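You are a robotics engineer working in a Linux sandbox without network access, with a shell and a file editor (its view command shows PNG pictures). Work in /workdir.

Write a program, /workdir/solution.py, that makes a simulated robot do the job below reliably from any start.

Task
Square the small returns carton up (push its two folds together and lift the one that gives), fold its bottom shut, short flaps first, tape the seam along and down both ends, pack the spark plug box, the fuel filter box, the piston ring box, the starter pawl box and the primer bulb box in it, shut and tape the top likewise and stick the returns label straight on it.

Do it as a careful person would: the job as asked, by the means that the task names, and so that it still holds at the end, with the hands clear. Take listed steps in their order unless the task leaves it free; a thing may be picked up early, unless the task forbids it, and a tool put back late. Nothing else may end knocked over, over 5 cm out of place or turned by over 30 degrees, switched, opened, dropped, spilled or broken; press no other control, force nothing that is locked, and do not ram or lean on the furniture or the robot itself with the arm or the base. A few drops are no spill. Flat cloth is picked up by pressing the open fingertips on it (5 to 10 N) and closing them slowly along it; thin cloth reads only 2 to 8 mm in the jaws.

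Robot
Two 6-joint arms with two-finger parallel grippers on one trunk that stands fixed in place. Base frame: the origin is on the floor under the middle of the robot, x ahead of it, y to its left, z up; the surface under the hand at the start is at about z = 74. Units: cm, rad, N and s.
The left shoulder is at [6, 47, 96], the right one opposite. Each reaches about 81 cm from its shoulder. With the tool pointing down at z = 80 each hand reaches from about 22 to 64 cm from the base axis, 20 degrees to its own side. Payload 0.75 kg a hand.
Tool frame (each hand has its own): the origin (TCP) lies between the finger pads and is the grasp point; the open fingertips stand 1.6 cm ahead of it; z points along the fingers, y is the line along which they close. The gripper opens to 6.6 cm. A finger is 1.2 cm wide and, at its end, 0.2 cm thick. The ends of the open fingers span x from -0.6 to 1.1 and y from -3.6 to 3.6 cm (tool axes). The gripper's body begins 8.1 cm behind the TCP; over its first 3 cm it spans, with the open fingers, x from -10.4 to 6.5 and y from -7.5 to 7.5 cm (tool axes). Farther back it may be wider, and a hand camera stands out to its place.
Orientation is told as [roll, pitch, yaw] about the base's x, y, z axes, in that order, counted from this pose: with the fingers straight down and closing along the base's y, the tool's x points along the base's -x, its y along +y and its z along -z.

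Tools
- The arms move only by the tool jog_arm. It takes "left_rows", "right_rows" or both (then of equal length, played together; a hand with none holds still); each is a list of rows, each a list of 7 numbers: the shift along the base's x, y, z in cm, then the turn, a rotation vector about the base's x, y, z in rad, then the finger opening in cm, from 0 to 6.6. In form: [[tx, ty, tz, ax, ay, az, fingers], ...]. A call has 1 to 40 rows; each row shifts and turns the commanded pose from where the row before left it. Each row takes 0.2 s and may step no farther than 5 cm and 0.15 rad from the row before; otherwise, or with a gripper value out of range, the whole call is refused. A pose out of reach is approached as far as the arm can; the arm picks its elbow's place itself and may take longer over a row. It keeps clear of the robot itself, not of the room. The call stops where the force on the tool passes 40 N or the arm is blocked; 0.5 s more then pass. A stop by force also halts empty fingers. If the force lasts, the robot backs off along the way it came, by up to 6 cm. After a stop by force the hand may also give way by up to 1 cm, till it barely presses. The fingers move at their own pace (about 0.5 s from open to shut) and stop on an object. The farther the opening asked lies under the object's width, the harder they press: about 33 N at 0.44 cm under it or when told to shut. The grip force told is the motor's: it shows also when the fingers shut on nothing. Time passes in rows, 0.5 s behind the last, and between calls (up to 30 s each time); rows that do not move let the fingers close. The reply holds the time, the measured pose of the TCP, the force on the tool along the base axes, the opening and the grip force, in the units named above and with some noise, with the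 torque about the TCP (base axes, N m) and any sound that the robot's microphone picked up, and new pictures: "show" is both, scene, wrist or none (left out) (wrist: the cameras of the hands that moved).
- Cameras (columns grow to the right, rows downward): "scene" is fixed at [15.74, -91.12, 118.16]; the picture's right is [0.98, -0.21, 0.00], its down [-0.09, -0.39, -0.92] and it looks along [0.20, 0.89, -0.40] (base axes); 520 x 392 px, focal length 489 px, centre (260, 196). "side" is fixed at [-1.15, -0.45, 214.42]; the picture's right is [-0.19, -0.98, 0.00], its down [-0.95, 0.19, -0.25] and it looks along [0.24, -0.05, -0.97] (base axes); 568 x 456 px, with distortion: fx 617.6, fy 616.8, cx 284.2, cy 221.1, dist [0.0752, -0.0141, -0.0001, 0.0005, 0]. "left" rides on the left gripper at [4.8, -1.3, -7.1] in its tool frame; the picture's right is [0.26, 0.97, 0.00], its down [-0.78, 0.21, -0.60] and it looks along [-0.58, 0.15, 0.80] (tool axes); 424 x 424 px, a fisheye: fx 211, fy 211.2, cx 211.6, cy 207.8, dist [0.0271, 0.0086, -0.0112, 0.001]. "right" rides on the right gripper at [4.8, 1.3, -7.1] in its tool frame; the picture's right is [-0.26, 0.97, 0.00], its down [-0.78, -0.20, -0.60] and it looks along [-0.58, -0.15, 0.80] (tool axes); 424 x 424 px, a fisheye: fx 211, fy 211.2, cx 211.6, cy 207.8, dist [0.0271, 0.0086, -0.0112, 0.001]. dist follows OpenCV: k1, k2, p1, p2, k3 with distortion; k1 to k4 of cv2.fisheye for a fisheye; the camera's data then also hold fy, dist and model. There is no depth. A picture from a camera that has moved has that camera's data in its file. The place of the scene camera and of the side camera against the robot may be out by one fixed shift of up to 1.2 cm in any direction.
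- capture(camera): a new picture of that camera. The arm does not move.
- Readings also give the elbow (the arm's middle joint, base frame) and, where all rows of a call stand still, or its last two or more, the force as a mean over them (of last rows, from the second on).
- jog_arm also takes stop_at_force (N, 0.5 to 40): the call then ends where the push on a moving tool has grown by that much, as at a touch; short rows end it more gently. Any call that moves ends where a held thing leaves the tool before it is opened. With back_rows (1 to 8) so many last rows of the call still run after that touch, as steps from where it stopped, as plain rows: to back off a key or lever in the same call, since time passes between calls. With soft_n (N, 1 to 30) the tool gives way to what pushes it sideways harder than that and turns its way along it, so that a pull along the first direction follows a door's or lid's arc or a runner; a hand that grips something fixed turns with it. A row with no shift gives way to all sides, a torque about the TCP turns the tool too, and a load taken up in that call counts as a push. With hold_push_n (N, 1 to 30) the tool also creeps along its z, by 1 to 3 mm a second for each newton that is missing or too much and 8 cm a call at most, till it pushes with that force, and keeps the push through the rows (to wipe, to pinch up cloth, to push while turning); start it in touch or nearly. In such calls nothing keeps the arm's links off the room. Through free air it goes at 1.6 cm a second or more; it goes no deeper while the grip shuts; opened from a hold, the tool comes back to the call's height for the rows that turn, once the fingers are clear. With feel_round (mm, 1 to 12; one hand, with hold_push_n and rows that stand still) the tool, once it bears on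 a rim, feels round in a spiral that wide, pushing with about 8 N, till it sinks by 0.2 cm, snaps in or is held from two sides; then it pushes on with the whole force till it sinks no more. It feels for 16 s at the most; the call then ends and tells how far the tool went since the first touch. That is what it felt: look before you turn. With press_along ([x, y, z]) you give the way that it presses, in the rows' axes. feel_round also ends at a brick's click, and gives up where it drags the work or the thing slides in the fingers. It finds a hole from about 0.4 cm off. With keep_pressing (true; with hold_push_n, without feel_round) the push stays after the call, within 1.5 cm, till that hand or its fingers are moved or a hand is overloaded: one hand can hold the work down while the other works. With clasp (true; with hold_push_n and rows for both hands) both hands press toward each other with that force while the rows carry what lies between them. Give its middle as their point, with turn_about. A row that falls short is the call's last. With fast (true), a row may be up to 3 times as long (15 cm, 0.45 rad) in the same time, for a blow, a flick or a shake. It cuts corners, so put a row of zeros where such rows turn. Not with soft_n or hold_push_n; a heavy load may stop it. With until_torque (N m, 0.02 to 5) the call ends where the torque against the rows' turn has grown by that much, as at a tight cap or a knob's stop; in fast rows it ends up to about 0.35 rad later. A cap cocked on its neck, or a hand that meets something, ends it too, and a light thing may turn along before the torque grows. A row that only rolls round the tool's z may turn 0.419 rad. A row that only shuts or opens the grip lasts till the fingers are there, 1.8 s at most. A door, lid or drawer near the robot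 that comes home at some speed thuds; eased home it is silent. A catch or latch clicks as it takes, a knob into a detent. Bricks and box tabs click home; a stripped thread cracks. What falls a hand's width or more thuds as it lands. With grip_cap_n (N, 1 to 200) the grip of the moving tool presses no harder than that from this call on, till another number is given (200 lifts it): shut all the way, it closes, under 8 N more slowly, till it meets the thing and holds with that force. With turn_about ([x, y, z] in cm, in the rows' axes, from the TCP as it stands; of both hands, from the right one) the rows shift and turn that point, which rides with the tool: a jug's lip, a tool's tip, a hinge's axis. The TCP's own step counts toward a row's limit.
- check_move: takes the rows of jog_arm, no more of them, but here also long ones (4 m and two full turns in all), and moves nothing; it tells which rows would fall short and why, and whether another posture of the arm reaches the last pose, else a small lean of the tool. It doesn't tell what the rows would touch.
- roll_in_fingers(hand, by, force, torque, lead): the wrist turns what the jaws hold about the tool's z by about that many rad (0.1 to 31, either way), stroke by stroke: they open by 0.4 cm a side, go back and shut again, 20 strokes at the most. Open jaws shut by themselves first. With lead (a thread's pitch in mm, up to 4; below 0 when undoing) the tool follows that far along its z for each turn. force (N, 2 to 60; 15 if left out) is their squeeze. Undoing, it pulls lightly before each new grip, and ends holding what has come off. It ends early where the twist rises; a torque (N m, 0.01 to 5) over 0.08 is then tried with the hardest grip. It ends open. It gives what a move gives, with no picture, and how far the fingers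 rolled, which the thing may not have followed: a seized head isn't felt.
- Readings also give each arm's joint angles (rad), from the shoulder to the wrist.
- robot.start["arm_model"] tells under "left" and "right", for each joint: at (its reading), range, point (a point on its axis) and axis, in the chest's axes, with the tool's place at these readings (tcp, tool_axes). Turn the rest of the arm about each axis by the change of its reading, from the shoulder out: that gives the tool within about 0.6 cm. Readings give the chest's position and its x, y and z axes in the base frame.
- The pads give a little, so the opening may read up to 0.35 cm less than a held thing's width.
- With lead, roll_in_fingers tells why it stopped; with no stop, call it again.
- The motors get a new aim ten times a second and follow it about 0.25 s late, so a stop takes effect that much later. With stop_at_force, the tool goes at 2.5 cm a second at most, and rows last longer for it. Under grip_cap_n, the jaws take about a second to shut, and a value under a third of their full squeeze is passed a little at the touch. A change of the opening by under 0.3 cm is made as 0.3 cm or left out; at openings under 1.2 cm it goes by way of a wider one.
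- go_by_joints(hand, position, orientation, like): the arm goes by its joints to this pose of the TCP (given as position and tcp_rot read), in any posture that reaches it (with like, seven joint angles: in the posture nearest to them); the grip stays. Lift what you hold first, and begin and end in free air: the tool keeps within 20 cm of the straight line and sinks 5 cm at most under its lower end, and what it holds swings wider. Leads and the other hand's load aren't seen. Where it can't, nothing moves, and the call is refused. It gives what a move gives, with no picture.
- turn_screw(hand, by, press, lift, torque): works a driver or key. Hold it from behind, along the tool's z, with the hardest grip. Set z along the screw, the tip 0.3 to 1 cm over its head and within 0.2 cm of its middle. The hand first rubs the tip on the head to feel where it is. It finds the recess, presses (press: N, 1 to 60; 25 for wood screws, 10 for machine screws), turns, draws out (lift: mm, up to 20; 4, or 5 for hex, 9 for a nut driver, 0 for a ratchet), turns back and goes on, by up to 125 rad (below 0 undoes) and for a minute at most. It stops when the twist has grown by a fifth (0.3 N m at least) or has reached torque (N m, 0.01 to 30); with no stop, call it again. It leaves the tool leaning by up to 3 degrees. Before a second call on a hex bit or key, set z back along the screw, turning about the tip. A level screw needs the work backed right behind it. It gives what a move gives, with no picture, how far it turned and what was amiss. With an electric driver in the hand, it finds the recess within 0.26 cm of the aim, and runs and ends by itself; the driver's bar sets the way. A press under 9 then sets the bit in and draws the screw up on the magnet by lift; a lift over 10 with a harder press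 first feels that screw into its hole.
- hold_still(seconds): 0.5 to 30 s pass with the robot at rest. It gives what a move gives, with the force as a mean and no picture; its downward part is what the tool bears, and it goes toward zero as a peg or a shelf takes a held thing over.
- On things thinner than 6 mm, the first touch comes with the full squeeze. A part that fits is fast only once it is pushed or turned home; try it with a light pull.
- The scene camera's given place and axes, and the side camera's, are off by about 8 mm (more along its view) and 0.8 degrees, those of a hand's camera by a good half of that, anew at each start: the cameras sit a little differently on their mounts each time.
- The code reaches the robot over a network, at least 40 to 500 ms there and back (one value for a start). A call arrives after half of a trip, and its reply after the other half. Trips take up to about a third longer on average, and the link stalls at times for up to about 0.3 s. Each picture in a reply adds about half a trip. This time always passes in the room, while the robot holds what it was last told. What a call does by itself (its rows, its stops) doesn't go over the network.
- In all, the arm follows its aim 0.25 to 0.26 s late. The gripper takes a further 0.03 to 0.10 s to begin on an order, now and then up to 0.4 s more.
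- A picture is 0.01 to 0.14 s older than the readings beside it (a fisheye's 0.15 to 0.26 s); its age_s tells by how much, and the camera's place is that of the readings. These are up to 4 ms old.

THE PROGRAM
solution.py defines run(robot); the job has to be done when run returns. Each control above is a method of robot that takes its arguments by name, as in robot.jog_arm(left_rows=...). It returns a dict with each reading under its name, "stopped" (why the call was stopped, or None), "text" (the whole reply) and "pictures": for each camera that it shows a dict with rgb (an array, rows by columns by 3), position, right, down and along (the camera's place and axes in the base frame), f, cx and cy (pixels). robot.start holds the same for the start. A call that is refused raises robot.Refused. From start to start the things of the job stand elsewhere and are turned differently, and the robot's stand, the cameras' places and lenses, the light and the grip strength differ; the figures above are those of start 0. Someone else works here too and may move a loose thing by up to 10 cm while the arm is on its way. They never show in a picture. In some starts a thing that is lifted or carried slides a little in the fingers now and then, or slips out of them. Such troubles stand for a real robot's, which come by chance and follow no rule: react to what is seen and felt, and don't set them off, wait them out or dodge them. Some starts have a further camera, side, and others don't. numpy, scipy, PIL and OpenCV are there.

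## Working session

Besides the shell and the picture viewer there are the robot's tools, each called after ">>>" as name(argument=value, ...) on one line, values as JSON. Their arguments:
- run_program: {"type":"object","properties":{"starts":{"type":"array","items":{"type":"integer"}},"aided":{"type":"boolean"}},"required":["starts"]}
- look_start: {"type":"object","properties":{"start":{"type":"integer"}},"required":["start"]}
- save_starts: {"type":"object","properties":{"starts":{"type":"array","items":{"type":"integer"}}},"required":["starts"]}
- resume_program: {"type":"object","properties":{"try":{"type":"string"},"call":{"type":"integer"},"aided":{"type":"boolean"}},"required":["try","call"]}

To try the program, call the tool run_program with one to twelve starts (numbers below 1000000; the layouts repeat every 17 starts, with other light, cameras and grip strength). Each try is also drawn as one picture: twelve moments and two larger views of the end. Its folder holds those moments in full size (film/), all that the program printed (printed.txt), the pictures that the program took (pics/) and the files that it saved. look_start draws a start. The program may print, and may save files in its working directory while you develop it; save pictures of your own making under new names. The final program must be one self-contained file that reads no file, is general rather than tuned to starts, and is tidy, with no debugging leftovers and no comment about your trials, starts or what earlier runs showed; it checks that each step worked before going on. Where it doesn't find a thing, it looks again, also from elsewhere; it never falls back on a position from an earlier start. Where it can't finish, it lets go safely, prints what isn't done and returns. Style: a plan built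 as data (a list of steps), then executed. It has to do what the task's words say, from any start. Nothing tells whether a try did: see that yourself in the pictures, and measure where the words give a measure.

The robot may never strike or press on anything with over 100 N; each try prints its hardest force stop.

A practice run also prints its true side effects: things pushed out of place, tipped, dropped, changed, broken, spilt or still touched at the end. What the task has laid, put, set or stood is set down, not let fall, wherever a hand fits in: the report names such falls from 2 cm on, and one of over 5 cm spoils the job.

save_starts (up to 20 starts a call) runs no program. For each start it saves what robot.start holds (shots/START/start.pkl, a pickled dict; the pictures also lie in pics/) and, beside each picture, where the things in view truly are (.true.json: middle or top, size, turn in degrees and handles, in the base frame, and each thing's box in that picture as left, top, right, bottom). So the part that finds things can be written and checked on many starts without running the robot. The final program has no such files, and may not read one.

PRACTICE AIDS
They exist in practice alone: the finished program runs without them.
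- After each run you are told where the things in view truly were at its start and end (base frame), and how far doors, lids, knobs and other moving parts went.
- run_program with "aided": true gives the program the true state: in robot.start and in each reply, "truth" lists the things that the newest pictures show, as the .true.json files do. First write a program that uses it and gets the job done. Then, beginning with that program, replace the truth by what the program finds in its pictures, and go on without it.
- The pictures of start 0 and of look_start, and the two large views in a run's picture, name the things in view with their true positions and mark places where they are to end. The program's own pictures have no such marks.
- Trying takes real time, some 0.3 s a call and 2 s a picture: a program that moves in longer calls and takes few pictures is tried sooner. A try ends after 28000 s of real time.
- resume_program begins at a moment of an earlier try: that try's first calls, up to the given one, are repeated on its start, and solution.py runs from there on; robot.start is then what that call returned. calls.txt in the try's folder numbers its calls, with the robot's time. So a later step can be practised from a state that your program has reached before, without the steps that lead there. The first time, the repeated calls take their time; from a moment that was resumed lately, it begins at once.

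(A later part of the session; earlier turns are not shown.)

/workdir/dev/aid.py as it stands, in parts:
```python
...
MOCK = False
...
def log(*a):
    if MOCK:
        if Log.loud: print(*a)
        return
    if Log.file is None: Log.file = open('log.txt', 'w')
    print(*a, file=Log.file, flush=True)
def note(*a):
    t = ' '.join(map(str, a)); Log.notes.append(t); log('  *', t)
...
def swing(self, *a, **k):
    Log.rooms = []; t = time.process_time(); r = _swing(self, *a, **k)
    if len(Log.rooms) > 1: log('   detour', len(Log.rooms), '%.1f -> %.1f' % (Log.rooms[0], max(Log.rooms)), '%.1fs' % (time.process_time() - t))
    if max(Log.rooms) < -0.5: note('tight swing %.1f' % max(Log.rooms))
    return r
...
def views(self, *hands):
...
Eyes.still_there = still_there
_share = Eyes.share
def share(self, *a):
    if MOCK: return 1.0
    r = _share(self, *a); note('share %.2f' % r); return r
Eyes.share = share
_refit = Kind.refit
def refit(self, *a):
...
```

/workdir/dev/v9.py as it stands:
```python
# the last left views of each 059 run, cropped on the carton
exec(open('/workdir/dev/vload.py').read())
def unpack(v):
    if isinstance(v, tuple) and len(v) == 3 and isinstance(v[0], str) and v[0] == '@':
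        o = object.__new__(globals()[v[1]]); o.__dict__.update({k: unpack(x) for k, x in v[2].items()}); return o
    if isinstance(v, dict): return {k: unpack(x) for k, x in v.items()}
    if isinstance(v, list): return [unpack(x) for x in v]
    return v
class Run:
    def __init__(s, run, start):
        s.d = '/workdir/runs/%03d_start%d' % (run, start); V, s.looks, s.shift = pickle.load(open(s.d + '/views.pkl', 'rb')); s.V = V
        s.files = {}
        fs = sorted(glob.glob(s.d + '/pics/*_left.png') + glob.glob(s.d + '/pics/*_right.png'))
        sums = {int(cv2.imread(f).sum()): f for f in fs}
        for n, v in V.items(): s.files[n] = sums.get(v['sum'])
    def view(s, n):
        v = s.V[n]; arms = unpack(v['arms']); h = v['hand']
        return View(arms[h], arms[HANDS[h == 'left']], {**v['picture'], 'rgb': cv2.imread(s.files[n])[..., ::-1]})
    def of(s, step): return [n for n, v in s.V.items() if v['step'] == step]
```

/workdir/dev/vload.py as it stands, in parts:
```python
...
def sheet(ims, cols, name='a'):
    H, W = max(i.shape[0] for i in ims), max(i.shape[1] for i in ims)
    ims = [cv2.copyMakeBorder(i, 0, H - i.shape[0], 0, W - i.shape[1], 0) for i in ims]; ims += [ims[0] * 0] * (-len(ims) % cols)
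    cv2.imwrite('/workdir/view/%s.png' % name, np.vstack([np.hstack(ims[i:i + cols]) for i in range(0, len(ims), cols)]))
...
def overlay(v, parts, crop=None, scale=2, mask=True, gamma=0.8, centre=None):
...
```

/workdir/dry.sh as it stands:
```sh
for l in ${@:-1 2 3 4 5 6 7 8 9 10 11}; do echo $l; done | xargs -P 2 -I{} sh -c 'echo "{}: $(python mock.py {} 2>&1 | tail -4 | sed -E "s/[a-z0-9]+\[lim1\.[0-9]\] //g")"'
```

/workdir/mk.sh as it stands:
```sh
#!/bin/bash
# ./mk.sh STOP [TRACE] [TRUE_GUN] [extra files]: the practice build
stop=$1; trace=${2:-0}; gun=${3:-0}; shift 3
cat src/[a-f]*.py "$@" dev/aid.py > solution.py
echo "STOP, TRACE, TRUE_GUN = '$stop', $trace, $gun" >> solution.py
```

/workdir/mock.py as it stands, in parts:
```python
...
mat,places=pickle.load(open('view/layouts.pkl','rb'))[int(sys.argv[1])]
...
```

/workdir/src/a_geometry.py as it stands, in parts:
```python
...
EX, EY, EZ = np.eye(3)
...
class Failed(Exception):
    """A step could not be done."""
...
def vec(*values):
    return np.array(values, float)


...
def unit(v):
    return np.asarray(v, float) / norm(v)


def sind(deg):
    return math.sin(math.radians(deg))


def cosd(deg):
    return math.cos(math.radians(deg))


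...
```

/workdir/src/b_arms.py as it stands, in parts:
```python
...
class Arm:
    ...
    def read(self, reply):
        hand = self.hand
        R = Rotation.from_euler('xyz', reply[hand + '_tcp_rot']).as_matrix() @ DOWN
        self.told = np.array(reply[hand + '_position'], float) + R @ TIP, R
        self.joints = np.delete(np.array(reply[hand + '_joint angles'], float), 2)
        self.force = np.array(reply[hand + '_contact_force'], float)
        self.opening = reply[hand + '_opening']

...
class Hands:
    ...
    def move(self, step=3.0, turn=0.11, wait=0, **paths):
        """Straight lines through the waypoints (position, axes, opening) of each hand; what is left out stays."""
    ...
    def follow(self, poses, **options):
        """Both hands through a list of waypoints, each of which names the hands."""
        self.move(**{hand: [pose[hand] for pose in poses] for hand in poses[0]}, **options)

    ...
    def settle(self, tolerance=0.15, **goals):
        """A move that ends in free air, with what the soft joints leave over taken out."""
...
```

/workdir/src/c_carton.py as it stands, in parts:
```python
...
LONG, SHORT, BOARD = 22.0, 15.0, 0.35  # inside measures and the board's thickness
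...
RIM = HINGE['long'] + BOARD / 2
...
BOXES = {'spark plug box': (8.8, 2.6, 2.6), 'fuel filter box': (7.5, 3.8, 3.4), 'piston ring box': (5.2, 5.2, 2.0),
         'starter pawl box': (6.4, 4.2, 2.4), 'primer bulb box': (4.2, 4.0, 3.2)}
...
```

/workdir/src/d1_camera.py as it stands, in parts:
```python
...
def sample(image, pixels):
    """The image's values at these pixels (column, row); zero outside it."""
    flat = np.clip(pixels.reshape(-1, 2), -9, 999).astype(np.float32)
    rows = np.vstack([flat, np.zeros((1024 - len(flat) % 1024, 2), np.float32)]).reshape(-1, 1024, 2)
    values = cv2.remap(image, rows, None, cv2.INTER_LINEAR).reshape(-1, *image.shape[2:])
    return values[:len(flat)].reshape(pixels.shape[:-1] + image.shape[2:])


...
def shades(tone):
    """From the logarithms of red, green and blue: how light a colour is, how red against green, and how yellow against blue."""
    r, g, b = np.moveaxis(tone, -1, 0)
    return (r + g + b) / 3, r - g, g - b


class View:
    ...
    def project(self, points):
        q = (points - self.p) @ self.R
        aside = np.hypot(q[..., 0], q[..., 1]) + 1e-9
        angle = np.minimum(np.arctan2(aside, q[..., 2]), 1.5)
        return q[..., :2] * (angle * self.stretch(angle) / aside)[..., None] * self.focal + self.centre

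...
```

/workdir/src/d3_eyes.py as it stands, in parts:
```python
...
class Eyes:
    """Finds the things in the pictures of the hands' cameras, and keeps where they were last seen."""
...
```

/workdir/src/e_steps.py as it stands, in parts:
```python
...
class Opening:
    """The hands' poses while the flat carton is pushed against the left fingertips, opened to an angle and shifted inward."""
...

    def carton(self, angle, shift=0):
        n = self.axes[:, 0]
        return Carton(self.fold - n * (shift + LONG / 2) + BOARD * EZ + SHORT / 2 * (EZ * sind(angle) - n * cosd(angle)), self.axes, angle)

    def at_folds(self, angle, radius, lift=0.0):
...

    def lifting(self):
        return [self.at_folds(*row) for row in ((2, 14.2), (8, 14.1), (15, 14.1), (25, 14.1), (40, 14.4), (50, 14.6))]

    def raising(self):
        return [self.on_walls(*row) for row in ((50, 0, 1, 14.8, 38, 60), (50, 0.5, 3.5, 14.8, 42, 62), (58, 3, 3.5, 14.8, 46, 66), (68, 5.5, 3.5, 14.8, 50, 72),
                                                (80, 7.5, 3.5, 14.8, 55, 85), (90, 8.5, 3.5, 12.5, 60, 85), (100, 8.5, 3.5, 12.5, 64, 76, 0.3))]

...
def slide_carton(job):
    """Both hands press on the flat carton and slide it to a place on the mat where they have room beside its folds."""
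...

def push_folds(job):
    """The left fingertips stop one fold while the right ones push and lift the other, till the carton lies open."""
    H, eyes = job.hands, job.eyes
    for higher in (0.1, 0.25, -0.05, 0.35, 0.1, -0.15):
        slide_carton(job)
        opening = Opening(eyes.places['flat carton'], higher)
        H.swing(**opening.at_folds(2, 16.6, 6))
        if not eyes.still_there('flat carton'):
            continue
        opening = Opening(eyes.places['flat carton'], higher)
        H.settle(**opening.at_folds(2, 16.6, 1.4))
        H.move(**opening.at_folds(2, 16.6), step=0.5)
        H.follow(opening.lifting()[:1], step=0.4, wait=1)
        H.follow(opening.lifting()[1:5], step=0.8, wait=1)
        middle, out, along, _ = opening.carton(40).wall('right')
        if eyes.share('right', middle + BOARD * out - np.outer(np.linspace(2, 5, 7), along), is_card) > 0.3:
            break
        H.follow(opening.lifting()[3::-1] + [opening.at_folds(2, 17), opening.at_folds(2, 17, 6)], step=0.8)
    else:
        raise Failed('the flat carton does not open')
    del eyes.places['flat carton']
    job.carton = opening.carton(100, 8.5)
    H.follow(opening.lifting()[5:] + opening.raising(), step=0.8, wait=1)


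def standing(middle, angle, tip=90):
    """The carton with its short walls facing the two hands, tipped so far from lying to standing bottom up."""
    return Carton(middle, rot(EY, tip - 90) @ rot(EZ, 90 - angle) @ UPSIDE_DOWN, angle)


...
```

```bash
cd /workdir && cat > dev/t1.py <<'E'
exec(open('/workdir/dev/v9.py').read())
np.set_printoptions(precision=2)
def test(v,hinge,n,ang):
    wall=EZ*sind(ang)-n*cosd(ang)
    xs=np.cross(n,EZ)
    a=np.array([hinge+r*wall+s*xs for r in (3,4,5,6) for s in (-7,-4,0,4,7)]); b=np.array([hinge-r*n+s*xs-0.3*EZ for r in (7,9,11) for s in (-7,-4,0,4,7)])
    ra,rb=[shades(sample(v.tone,v.project(p)))[1] for p in (a,b)]
    return np.percentile(ra,(20,50,80)),np.percentile(rb,(20,50,80))
for st in (1,2,3,12,13,16):
    r=Run(59,st); n=r.of('open')[1]; v=r.view(n); c=unpack(r.V[n]['carton'])
    middle, out, along, _ = c.wall('right'); print(59,st,*test(v,middle-7.5*along,c.R[:,0],50))
for st in (1,7,10,4,6,8,9,11):
    r=Run(60,st); L=open(r.d+'/log.txt').read().split('\n')
    for i in [i for i,l in enumerate(L) if '* share' in l][:2]:
        n=int(L[i-1].split()[0][1:]); v=r.view(n); p,R=v.arm.aim; nn=unit(R[:,2]*vec(1,1,0))
        hinge=p-0.6*R[:,0]-14.4*(EZ*sind(40)-nn*cosd(40))
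        print(60,st,*test(v,hinge,nn,40))
E
python dev/t1.py
```

```text
59 1 [-0.46 -0.42 -0.38] [-0.56 -0.44  0.  ]
59 2 [0.1  0.12 0.15] [-0.56 -0.45  0.  ]
59 3 [0.16 0.18 0.2 ] [-0.52 -0.46  0.  ]
59 12 [0.11 0.13 0.16] [-0.49 -0.46 -0.3 ]
59 13 [0.13 0.16 0.18] [-0.55 -0.47 -0.38]
59 16 [0.13 0.15 0.17] [-0.54 -0.48 -0.35]
60 1 [0.02 0.07 0.11] [-0.58 -0.55 -0.51]
60 1 [0.02 0.06 0.1 ] [-0.58 -0.56 -0.53]
60 7 [-0.    0.01  0.04] [-0.63 -0.6  -0.58]
60 10 [-0.11  0.02  0.1 ] [-0.55 -0.53 -0.44]
60 10 [-0.09 -0.01  0.13] [-0.57 -0.56 -0.52]
60 4 [-0.03  0.01  0.07] [-0.57 -0.55 -0.53]
60 6 [0.01 0.06 0.15] [-0.55 -0.53 -0.49]
60 6 [-0.01  0.08  0.15] [-0.58 -0.56 -0.53]
60 8 [-0.11 -0.06  0.07] [-0.59 -0.47 -0.44]
60 8 [-0.13 -0.05  0.03] [-0.59 -0.57 -0.53]
60 9 [-0.09  0.    0.06] [-0.54 -0.48 -0.43]
60 11 [0.2  0.2  0.21] [0.19 0.2  0.2 ]
```

```bash
cd /workdir && python - <<'E'
s=open('src/e_steps.py').read()
a=s.index('def push_folds'); b=s.index('def standing(')
new='''def push_folds(job):
    """The left fingertips stop one fold while the right ones push and lift the other, till the carton lies open."""
    H, eyes, higher = job.hands, job.eyes, 0.0
    for _ in range(6):
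        slide_carton(job)
        opening = Opening(eyes.places['flat carton'], higher)
        H.swing(**opening.at_folds(2, 16.6, 6))
        H.settle(**opening.at_folds(2, 16.6, 1.4))
        H.move(**opening.at_folds(2, 16.6), step=0.5)
        H.follow(opening.lifting()[:1], step=0.4, wait=1)
        H.follow(opening.lifting()[1:5], step=0.8, wait=1)
        wall, beneath = eyes.redness('right', opening.on_right_wall(40, (3, 4, 5, 6)), opening.on_right_wall(0, (7, 9, 11)))
        if wall > beneath + 0.27:
            break
        higher += 0.15 if beneath < -0.2 else -0.12  # the fingertips went under the fold, or over it
        H.follow(opening.lifting()[3::-1] + [opening.at_folds(2, 17), opening.at_folds(2, 17, 6)], step=0.8)
    else:
        raise Failed('the flat carton does not open')
    del eyes.places['flat carton']
    job.carton = opening.carton(100, 8.5)
    H.follow(opening.lifting()[5:] + opening.raising(), step=0.8, wait=1)


'''
s=s[:a]+new+s[b:]
s=s.replace("((2, 14.2), (8, 14.1), (15, 14.1), (25, 14.1), (40, 14.4), (50, 14.6))","((2, 14.2), (8, 14.1), (15, 14.0), (25, 13.9), (40, 14.0), (50, 14.3))")
s=s.replace('''    def lifting(self):''','''    def on_right_wall(self, angle, radii):
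        middle, _, along, _ = self.carton(angle).wall('right')
        return np.array([middle + (radius - SHORT / 2) * along + aside * self.axes[:, 2] for radius in radii for aside in (-7, -4, 0, 4, 7)])

    def lifting(self):''')
open('src/e_steps.py','w').write(s)
s=open('src/d3_eyes.py').read()
a=s.index('    def share('); b=s.index('    def carton(')
s=s[:a]+'''    def redness(self, hand, *patches):
        """How red, against green, each of these patches of points is in a hand's picture."""
        view, = self.views(hand)
        return [np.median(shades(sample(view.tone, view.project(points)))[1]) for points in patches]

'''+s[b:]
open('src/d3_eyes.py','w').write(s)
s=open('dev/aid.py').read()
a=s.index('_share = '); b=s.index('_refit = Kind')
s=s[:a]+'''_redness = Eyes.redness
def redness(self, *a):
    if MOCK: return 0.1, -0.5
    r = _redness(self, *a); log('   redness', r)
    if r[0] - r[1] < 0.4: note('red %.2f %.2f' % tuple(r))
    return r
Eyes.redness = redness
'''+s[b:]
open('dev/aid.py','w').write(s)
E
./mk.sh none 0 0 && sh dry.sh 1 11 2>&1 | cut -c1-420
```

```text
1: open[tape 1.0; spark0.6; prime1.0] stand[spark0.6] over[prime1.3] spark p[label1.2] fuel fi[189 24 -8 ] primer [0 18 0 ] END label2 #416 t1099
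11: open[fuel 0.5; prime0.7] over[fuel 1.1] spark p[0 18 8 ] fuel fi[label1.4] END label2 #417 t1107
```

>>> run_program(starts=[11,7,1], aided=true)

```text
start 11: the program ran to its end; ended at 1600 s after 707 calls; force stops 0; side effects: none; picture: runs/061_start11/film.png
truly, at the start (base frame, cm): small returns carton middle [41.8, 5.5, 74.4], turned -70.0 degrees; spark plug box middle [37.8, 33.6, 75.3], turned 152.0 degrees; small returns carton inside top [37.6, 4.0, 82.0], turned -70.0 degrees; fuel filter box middle [48.3, 31.3, 75.7], turned 54.0 degrees; piston ring box middle [34.4, -22.8, 75.1], turned 41.0 degrees; starter pawl box middle [36.2, -46.4, 75.2], turned -115.0 degrees; primer bulb box middle [46.8, -27.2, 75.6], turned -101.0 degrees; returns label middle [58.9, 33.6, 81.5], turned -72.0 degrees; small returns carton left bottom flap middle [32.6, 5.9, 75.0], turned to 0.0 degrees (shut 90.0, open 0.0); small returns carton left wall middle [40.6, 8.8, 75.0], turned to 2.0 degrees (shut 90.0, open 0.0); small returns carton back bottom flap middle [38.6, -11.6, 75.3], turned to 0.0 degrees (shut 90.0, open 0.0); small returns carton front bottom flap middle [33.5, 2.5, 74.4], turned to 0.0 degrees (shut 90.0, open 0.0); small returns carton left top flap middle [48.6, 11.7, 75.0], turned to 0.0 degrees (shut 90.0, open 0.0); small returns carton back wall middle [46.9, -8.6, 75.3], turned to 178.0 degrees (shut 90.0, open 0.0); small returns carton front top flap middle [50.2, 8.5, 74.4], turned to 0.0 degrees (shut 90.0, open 0.0); small returns carton back top flap middle [55.3, -5.6, 75.3], turned to 0.0 degrees (shut 90.0, open 0.0)
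truly, at the end (base frame, cm): small returns carton middle [48.2, 7.2, 79.4], turned -55.0 degrees; spark plug box middle [45.2, 2.8, 75.8], turned 34.0 degrees; small returns carton inside top [41.9, 2.8, 75.0], turned -55.0 degrees; fuel filter box middle [42.3, 7.8, 76.6], turned 35.0 degrees; starter pawl box middle [41.8, -4.3, 76.1], turned -143.0 degrees; primer bulb box middle [37.7, -0.2, 76.1], turned 126.0 degrees; returns label middle [39.7, 0.8, 84.7], turned -145.0 degrees; small returns carton left top flap middle [37.9, 8.6, 83.9], turned to 93.1 degrees (shut 90.0, open 0.0); small returns carton back top flap middle [39.1, 0.1, 84.5], turned to 90.3 degrees (shut 90.0, open 0.0); small returns carton left wall middle [35.6, 11.7, 79.4], turned to 87.8 degrees (shut 90.0, open 0.0); small returns carton right top flap middle [46.2, -3.5, 84.1], turned to 90.0 degrees (shut 90.0, open 0.0); small returns carton front top flap middle [45.1, 5.0, 84.5], turned to 90.2 degrees (shut 90.0, open 0.0); small returns carton back wall middle [36.0, -2.1, 79.4], turned to 92.2 degrees (shut 90.0, open 0.0); small returns carton right wall middle [48.5, -6.6, 79.4], turned to 87.8 degrees (shut 90.0, open 0.0); small returns carton left bottom flap middle [37.9, 8.6, 74.7], turned to 89.7 degrees (shut 90.0, open 0.0); small returns carton back bottom flap middle [39.1, 0.1, 74.4], turned to 90.0 degrees (shut 90.0, open 0.0)
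truly, parts that move: small returns carton left bottom flap turns from 90 (shut) to 0 (open) degrees: 0 at the start, 0 to 148.4 on the way, 89.7 at the end; small returns carton left wall turns from 90 (shut) to 0 (open) degrees: 2 at the start, 2 to 135 on the way, 87.8 at the end; small returns carton back bottom flap turns from 90 (shut) to 0 (open) degrees: 0 at the start, -1.5 to 90.4 on the way, 90 at the end; small returns carton front bottom flap turns from 90 (shut) to 0 (open) degrees: 0 at the start, -1.4 to 90.4 on the way, 90 at the end; small returns carton left top flap turns from 90 (shut) to 0 (open) degrees: 0 at the start, 0 to 153.6 on the way, 93.1 at the end; small returns carton back wall turns from 90 (shut) to 0 (open) degrees: 178 at the start, 45 to 178 on the way, 92.2 at the end; small returns carton front top flap turns from 90 (shut) to 0 (open) degrees: 0 at the start, -48.1 to 90.4 on the way, 90.2 at the end; small returns carton back top flap turns from 90 (shut) to 0 (open) degrees: 0 at the start, -54 to 90.4 on the way, 90.3 at the end
get rea[mat [47.  1.]] stand[a74] square[a98] short1[a91/83/91; a91/85/93; a90/91/93] swing[a87] long1[a87/50/50] gun1[GUN MISSEEN [ 0.2 -0.3  0.3] s0.40] back1[a88] round1[a88; a88; a88] gun1b[GUN MISSEEN [ 0.2 -0.3  0.3] s0.41] back1b[a88] straigh[a88] over[a88] swing2[a88] spread[a88/-23/-22] spark p[a88] fuel fi[a88] piston [a88] starter[a88] primer [a88] short2[a88/88/92; a88/89/94] long2[a88/49/52] back2[a88] round2[a88; a88; a88] back2b[a88] label2[a88] END label2 #707 t1600

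start 7: the program ran to its end; ended at 1489 s after 703 calls; force stops 0; side effects: none; picture: runs/061_start7/film.png
truly, at the start (base frame, cm): small returns carton middle [41.7, 0.2, 74.4], turned -72.0 degrees; spark plug box middle [35.0, 43.2, 75.3], turned 165.0 degrees; small returns carton inside top [37.4, -1.2, 82.1], turned -72.0 degrees; fuel filter box middle [29.5, 34.4, 75.7], turned 8.0 degrees; piston ring box middle [24.3, -25.4, 75.0], turned 45.0 degrees; starter pawl box middle [25.9, -40.3, 75.2], turned -37.0 degrees; primer bulb box middle [33.8, -28.0, 75.6], turned -103.0 degrees; returns label middle [49.0, 34.7, 81.5], turned -88.0 degrees; small returns carton back bottom flap middle [37.7, -16.8, 75.3], turned to 0.0 degrees (shut 90.0, open 0.0); small returns carton front bottom flap middle [33.2, -2.5, 74.4], turned to 0.0 degrees (shut 90.0, open 0.0); small returns carton left bottom flap middle [32.5, 1.0, 75.0], turned to 0.0 degrees (shut 90.0, open 0.0); small returns carton back wall middle [46.2, -14.1, 75.3], turned to 178.0 degrees (shut 90.0, open 0.0); small returns carton left wall middle [40.6, 3.5, 75.0], turned to 2.0 degrees (shut 90.0, open 0.0); small returns carton back top flap middle [54.7, -11.5, 75.3], turned to 0.0 degrees (shut 90.0, open 0.0); small returns carton front top flap middle [50.1, 2.8, 74.4], turned to 0.0 degrees (shut 90.0, open 0.0); small returns carton left top flap middle [48.7, 6.1, 75.0], turned to 0.0 degrees (shut 90.0, open 0.0)
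truly, at the end (base frame, cm): small returns carton middle [42.0, 7.2, 79.4], turned -55.0 degrees; small returns carton inside top [35.7, 2.9, 75.0], turned -55.0 degrees; fuel filter box middle [35.9, 7.7, 76.6], turned -145.0 degrees; piston ring box middle [28.9, 4.5, 75.9], turned 125.0 degrees; starter pawl box middle [36.1, -4.0, 76.1], turned 33.0 degrees; primer bulb box middle [31.4, -0.6, 76.1], turned 124.0 degrees; returns label middle [33.2, 0.7, 84.7], turned -144.0 degrees; small returns carton left top flap middle [31.8, 8.8, 83.9], turned to 93.1 degrees (shut 90.0, open 0.0); small returns carton back top flap middle [32.8, 0.2, 84.5], turned to 90.4 degrees (shut 90.0, open 0.0); small returns carton left wall middle [29.5, 11.8, 79.4], turned to 87.8 degrees (shut 90.0, open 0.0); small returns carton right top flap middle [39.9, -3.5, 83.9], turned to 93.1 degrees (shut 90.0, open 0.0); small returns carton front top flap middle [38.9, 5.1, 84.5], turned to 90.3 degrees (shut 90.0, open 0.0); small returns carton back wall middle [29.7, -2.0, 79.4], turned to 92.2 degrees (shut 90.0, open 0.0); small returns carton right wall middle [42.2, -6.6, 79.4], turned to 87.8 degrees (shut 90.0, open 0.0); small returns carton left bottom flap middle [31.8, 8.8, 74.7], turned to 89.7 degrees (shut 90.0, open 0.0); small returns carton back bottom flap middle [32.8, 0.2, 74.4], turned to 90.0 degrees (shut 90.0, open 0.0)
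truly, parts that move: small returns carton back bottom flap turns from 90 (shut) to 0 (open) degrees: 0 at the start, -1.5 to 90.4 on the way, 90 at the end; small returns carton front bottom flap turns from 90 (shut) to 0 (open) degrees: 0 at the start, -1.4 to 90.4 on the way, 90 at the end; small returns carton left bottom flap turns from 90 (shut) to 0 (open) degrees: 0 at the start, 0 to 152.9 on the way, 89.7 at the end; small returns carton back wall turns from 90 (shut) to 0 (open) degrees: 178 at the start, 46 to 178 on the way, 92.2 at the end; small returns carton left wall turns from 90 (shut) to 0 (open) degrees: 2 at the start, 2 to 134 on the way, 87.8 at the end; small returns carton back top flap turns from 90 (shut) to 0 (open) degrees: 0 at the start, -52.6 to 90.4 on the way, 90.4 at the end; small returns carton front top flap turns from 90 (shut) to 0 (open) degrees: 0 at the start, -49.1 to 90.5 on the way, 90.3 at the end; small returns carton left top flap turns from 90 (shut) to 0 (open) degrees: 0 at the start, 0 to 153.8 on the way, 93.1 at the end
get rea[mat [38.  1.]] stand[a74] square[a98] short1[a90/93/87; a90/93/93] swing[a87] long1[a88/46/52] back1[a88] round1[a88; a88; a88] back1b[a88] straigh[a88] over[a88] swing2[a88] spread[a88/-24/-22] spark p[a88] fuel fi[a88] piston [a88] starter[a88] primer [a88] short2[a88/94/94] long2[a88/52/52] back2[a88] round2[a88; a88; a88] back2b[a88] label2[a88] END label2 #703 t1489

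start 1: the program ran to its end; ended at 1567 s after 705 calls; force stops 0; side effects: none; picture: runs/061_start1/film.png
truly, at the start (base frame, cm): small returns carton middle [41.2, 9.1, 74.4], turned -101.0 degrees; spark plug box middle [42.3, 30.4, 75.4], turned -99.0 degrees; small returns carton inside top [36.8, 9.9, 82.0], turned -101.0 degrees; fuel filter box middle [34.1, 49.3, 75.7], turned 3.0 degrees; piston ring box middle [31.2, -24.3, 75.0], turned 103.0 degrees; starter pawl box middle [35.1, -42.3, 75.2], turned -14.0 degrees; primer bulb box middle [41.1, -24.6, 75.6], turned -73.0 degrees; returns label middle [53.1, 40.4, 81.5], turned -114.0 degrees; small returns carton back wall middle [38.2, -5.6, 75.3], turned to 178.0 degrees (shut 90.0, open 0.0); small returns carton back bottom flap middle [29.5, -3.9, 75.3], turned to 0.0 degrees (shut 90.0, open 0.0); small returns carton left bottom flap middle [33.5, 14.2, 75.0], turned to 0.0 degrees (shut 90.0, open 0.0); small returns carton left wall middle [41.8, 12.5, 75.0], turned to 2.0 degrees (shut 90.0, open 0.0); small returns carton back top flap middle [46.9, -7.4, 75.3], turned to 0.0 degrees (shut 90.0, open 0.0); small returns carton front bottom flap middle [32.4, 10.8, 74.4], turned to 0.0 degrees (shut 90.0, open 0.0); small returns carton left top flap middle [50.2, 10.8, 75.0], turned to 0.0 degrees (shut 90.0, open 0.0); small returns carton front top flap middle [49.9, 7.3, 74.4], turned to 0.0 degrees (shut 90.0, open 0.0)
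truly, at the end (base frame, cm): small returns carton middle [45.7, 7.2, 79.4], turned -55.0 degrees; spark plug box middle [43.0, 2.7, 75.8], turned 33.0 degrees; small returns carton inside top [39.5, 2.8, 75.0], turned -55.0 degrees; fuel filter box middle [40.2, 44.6, 75.7], turned 5.0 degrees; piston ring box middle [32.8, 5.3, 75.9], turned 126.0 degrees; starter pawl box middle [39.8, -4.0, 76.1], turned 33.0 degrees; primer bulb box middle [35.6, 0.1, 76.1], turned -145.0 degrees; returns label middle [36.9, 0.6, 84.7], turned -146.0 degrees; small returns carton left top flap middle [35.5, 8.7, 83.9], turned to 93.5 degrees (shut 90.0, open 0.0); small returns carton back top flap middle [36.6, 0.1, 84.5], turned to 90.4 degrees (shut 90.0, open 0.0); small returns carton left wall middle [33.2, 11.7, 79.4], turned to 87.8 degrees (shut 90.0, open 0.0); small returns carton right top flap middle [43.8, -3.5, 84.0], turned to 91.8 degrees (shut 90.0, open 0.0); small returns carton back wall middle [33.5, -2.1, 79.4], turned to 92.2 degrees (shut 90.0, open 0.0); small returns carton front top flap middle [42.6, 5.0, 84.5], turned to 90.3 degrees (shut 90.0, open 0.0); small returns carton right wall middle [46.1, -6.6, 79.4], turned to 87.8 degrees (shut 90.0, open 0.0); small returns carton left bottom flap middle [35.5, 8.7, 74.7], turned to 89.7 degrees (shut 90.0, open 0.0)
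truly, parts that move: small returns carton back wall turns from 90 (shut) to 0 (open) degrees: 178 at the start, 45.9 to 178 on the way, 92.2 at the end; small returns carton back bottom flap turns from 90 (shut) to 0 (open) degrees: 0 at the start, -1.5 to 90.5 on the way, 90 at the end; small returns carton left bottom flap turns from 90 (shut) to 0 (open) degrees: 0 at the start, 0 to 152.1 on the way, 89.7 at the end; small returns carton left wall turns from 90 (shut) to 0 (open) degrees: 2 at the start, 2 to 134.1 on the way, 87.8 at the end; small returns carton back top flap turns from 90 (shut) to 0 (open) degrees: 0 at the start, -52 to 90.4 on the way, 90.4 at the end; small returns carton front bottom flap turns from 90 (shut) to 0 (open) degrees: 0 at the start, -1.4 to 90.4 on the way, 90 at the end; small returns carton left top flap turns from 90 (shut) to 0 (open) degrees: 0 at the start, 0 to 153.9 on the way, 93.5 at the end; small returns carton front top flap turns from 90 (shut) to 0 (open) degrees: 0 at the start, -47.6 to 90.5 on the way, 90.3 at the end
get rea[mat [42.  6.]] stand[a75] square[a99] short1[a91/92/85; a90/92/93] swing[a87] long1[a87/53/51] back1[a88] round1[a88; a88; a88] back1b[a88] straigh[a88] over[a88] swing2[a88] spread[a88/-24/-21] spark p[a88] fuel fi[a88] piston [a88] starter[a88] primer [a88] short2[a88/92/94] long2[a88/53/50] back2[a88] round2[a88; a88; a88] back2b[a88] label2[a88] END label2 #705 t1567
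```

```bash
cd /workdir; awk '/== spark plug box/{f=1} f{print} /== fuel filter box/{exit}' runs/061_start1/log.txt | cut -c1-170
```

```text
== spark plug box: call 372 t860
   grasp ('left', (171, 24, 8), False, 5.8) 0.3s
#373 t868 jog l[37.8 50.4 86. ] e[-0.2  0.1  0.2] r1 F[-4 -1  1] o6.59  
#374 view left
   refit support 0.74
   THING fuel filter box [34.1 49.3  3.5] -> [34.2 49.4  3. ] error [ 0.1 -0.   0. ]
#375 t870 jog l[33.5 49.5 79.1] e[ 0.   0.  -0.2] r1 F[0 1 2] o5.80  
#376 t871 jog l[33.3 49.4 79.3] e[-0.2 -0.  -0. ] r0 F[ 4  1 -3] o5.80  
#377 t872 jog l[33.4 49.5 79.4] e[-0.1 -0.   0.1] r0 F[ 0  0 -3] o5.80  
#378 t874 jog l[33.5 49.4 76. ] e[-0.  -0.   0.1] r0 F[-1  0  1] o5.80  
#379 t875 jog l[33.4 49.4 75.8] e[-0.1 -0.   0. ] r0 F[-3 -1  2] o5.80  
#380 t877 jog l[33.5 49.5 75.7] e[ 0.   0.1 -0.1] r0 F[-4  0  2] o0.00  
#381 t879 jog l[33.5 49.6 84.7] e[ 0.1  0.2 -0.1] r1 F[ 0  0 -2] o0.00  
#382 t887 jog l[ 45.5  11.4 100.1] e[ 0.  -0.1  0.3] r0 F[-5  4 -3] o0.00  
#383 t890 jog l[42.1  3.7 97. ] e[ 0. -0.  0.] r0 F[ 1 -1  2] o0.00  
   detour 2 -2.3 -> 2.2 0.1s
#384 t892 jog l[39.7  0.3 89.2] e[-0.1 -0.   0.3] r0 F[ 1 -1  3] o0.00  
#385 t893 jog l[39.7  0.3 88.8] e[-0.2 -0.  -0.1] r0 F[-1  0  1] o0.00  
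#386 t894 jog l[39.9  0.5 88.7] e[-0.   0.2 -0.2] r0 F[ 4 -6 -1] o0.00  
#387 t895 jog l[40.   0.3 89.1] e[0.1 0.  0.2] r0 F[ 0  0 -3] o0.00  
#388 t899 jog l[37.9 -3.3 77.7] e[ 0.2 -0.2  0.3] r0 F[0 0 2] o0.00  
#389 t900 jog l[37.8 -3.3 77.5] e[ 0.1 -0.2  0.1] r0 F[ 2 -2  2] o4.72  
#390 t904 jog l[42.1  3.4 97.3] e[ 0.1 -0.3  0.3] r1 F[ 1  0 -2] o4.72  
#391 view left
#392 t908 jog l[ 28.7  21.9 106.1] e[0.  0.1 0.2] r0 F[ 3 -2  2] o6.61  
#393 view left
#394 view right
   SEEN [39.1  2.  79.3] az122.9 a87.9 tilt0 bb90 bt-20 lb90 fb90 ft-24 rb90 support 0.52 
   TRUE [39.   1.9 79.5] az123.2 a88.0 tilt0 bb90 bt-20 lb90 fb90 ft-24 rb90 
   GUESS [39.   2.  79.3] az123.0 a88.0 tilt0 bb90 bt-20 lb90 fb90 ft-24 rb90
#395 t910 hol   
== fuel filter box: call 395 t910
```

View /workdir/runs/061_start7/film.png

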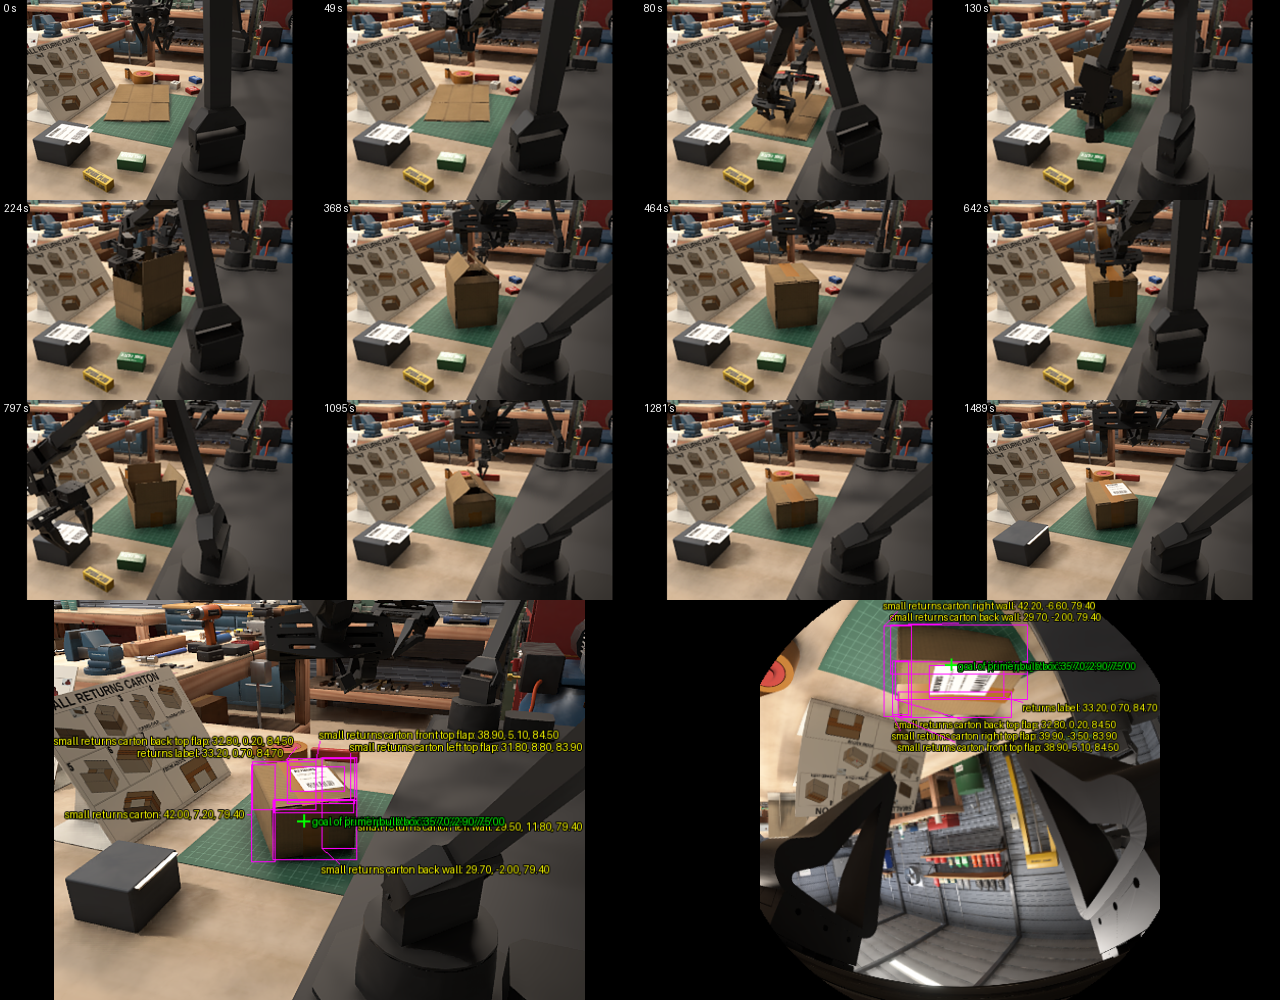

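```bash
cd /workdir && cat >> dev/v9.py <<'E'
def strip(v, c, part, k=9, half=5):
    """rectified picture of the top (part 0) or an end wall (+1 near / -1 far), seam running left-right"""
    t = np.arange(-half * k, half * k)[:, None, None] / k
    if part == 0: s = np.arange(-12 * k, 12 * k)[None, :, None] / k; P = c.top + s * c.seam + t * c.across
    else:
        h = np.arange(-1 * k, 8 * k)[None, :, None] / k; m, out, along, _ = [w for w in (c.wall('left'), c.wall('right')) if w[1] @ c.seam * part > 0][0]
        P = m + out * BOARD + (RIM - h) * EZ + t * along * np.sign(along @ c.across)
    im = np.exp(sample(v.tone, v.project(P))) - 10
    im = im * (150 / np.median(im[..., 0]))
    return np.uint8(np.clip(im, 0, 255))[..., ::-1]
def carton_looks(r, step): return [l for l in r.looks if l['kind'] == 'carton' and l['step'] == step]
E
cat > dev/t1.py <<'E'
exec(open('/workdir/dev/v9.py').read())
rows=[]
for st in (11,7,1):
    r=Run(61,st)
    for step in ('round1','back1b','straight','round2','back2b'):
        l=carton_looks(r,step)[-1]; c=unpack(l['found']); L,R=[r.view(n) for n in l['views']]
        rows.append(np.hstack([strip(L,c,0),strip(L,c,1),strip(R,c,0),strip(R,c,-1)]))
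sheet([np.vstack(rows[:8]),np.vstack(rows[8:])],2)
E
python dev/t1.py
```

```text
(no output)
```

View /workdir/view/a.png

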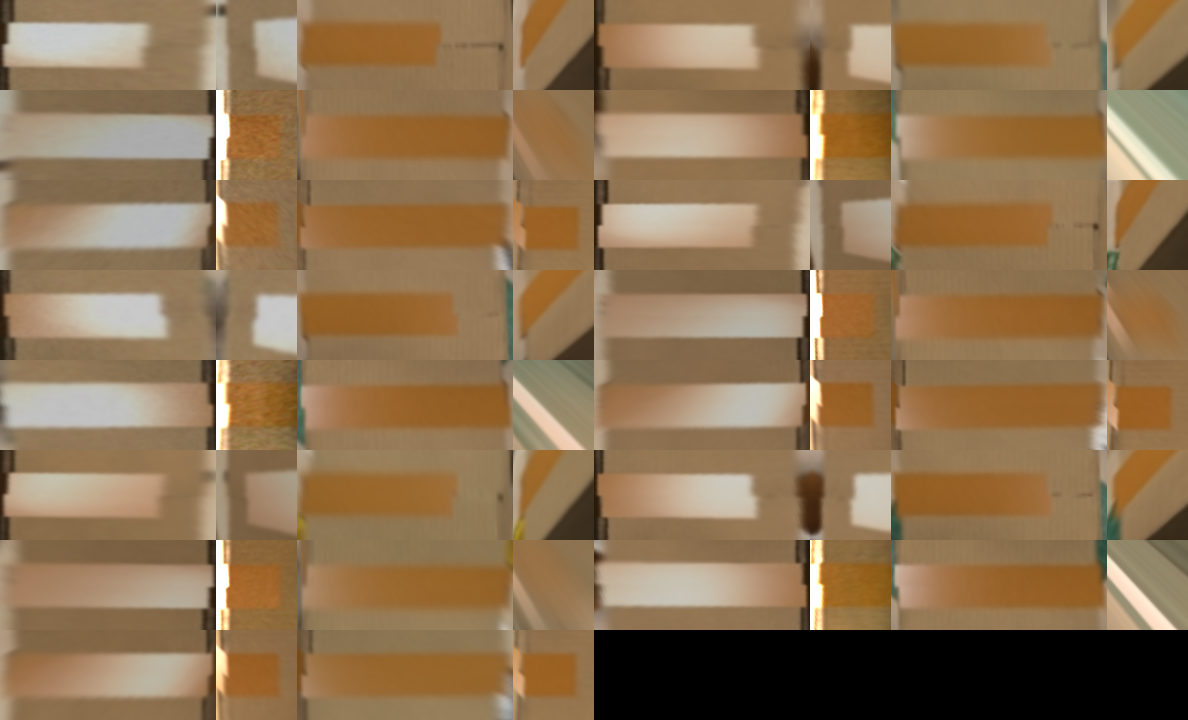

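```bash
cd /workdir && cat > dev/t1.py <<'E'
exec(open('/workdir/dev/v9.py').read())
ims=[]
r=Run(61,7)
for name in BOXES:
    n=r.of(name)[-3]; c=unpack(r.V[n]['carton']); ims.append(overlay(r.view(n),None,scale=0.7,mask=False,gamma=0.6))
for n in r.of('label1')[-1:]+r.of('label2')[2:]:
    ims.append(overlay(r.view(n),None,scale=0.7,mask=False,gamma=0.8))
sheet(ims,4)
E
python dev/t1.py
```

```text
(no output)
```

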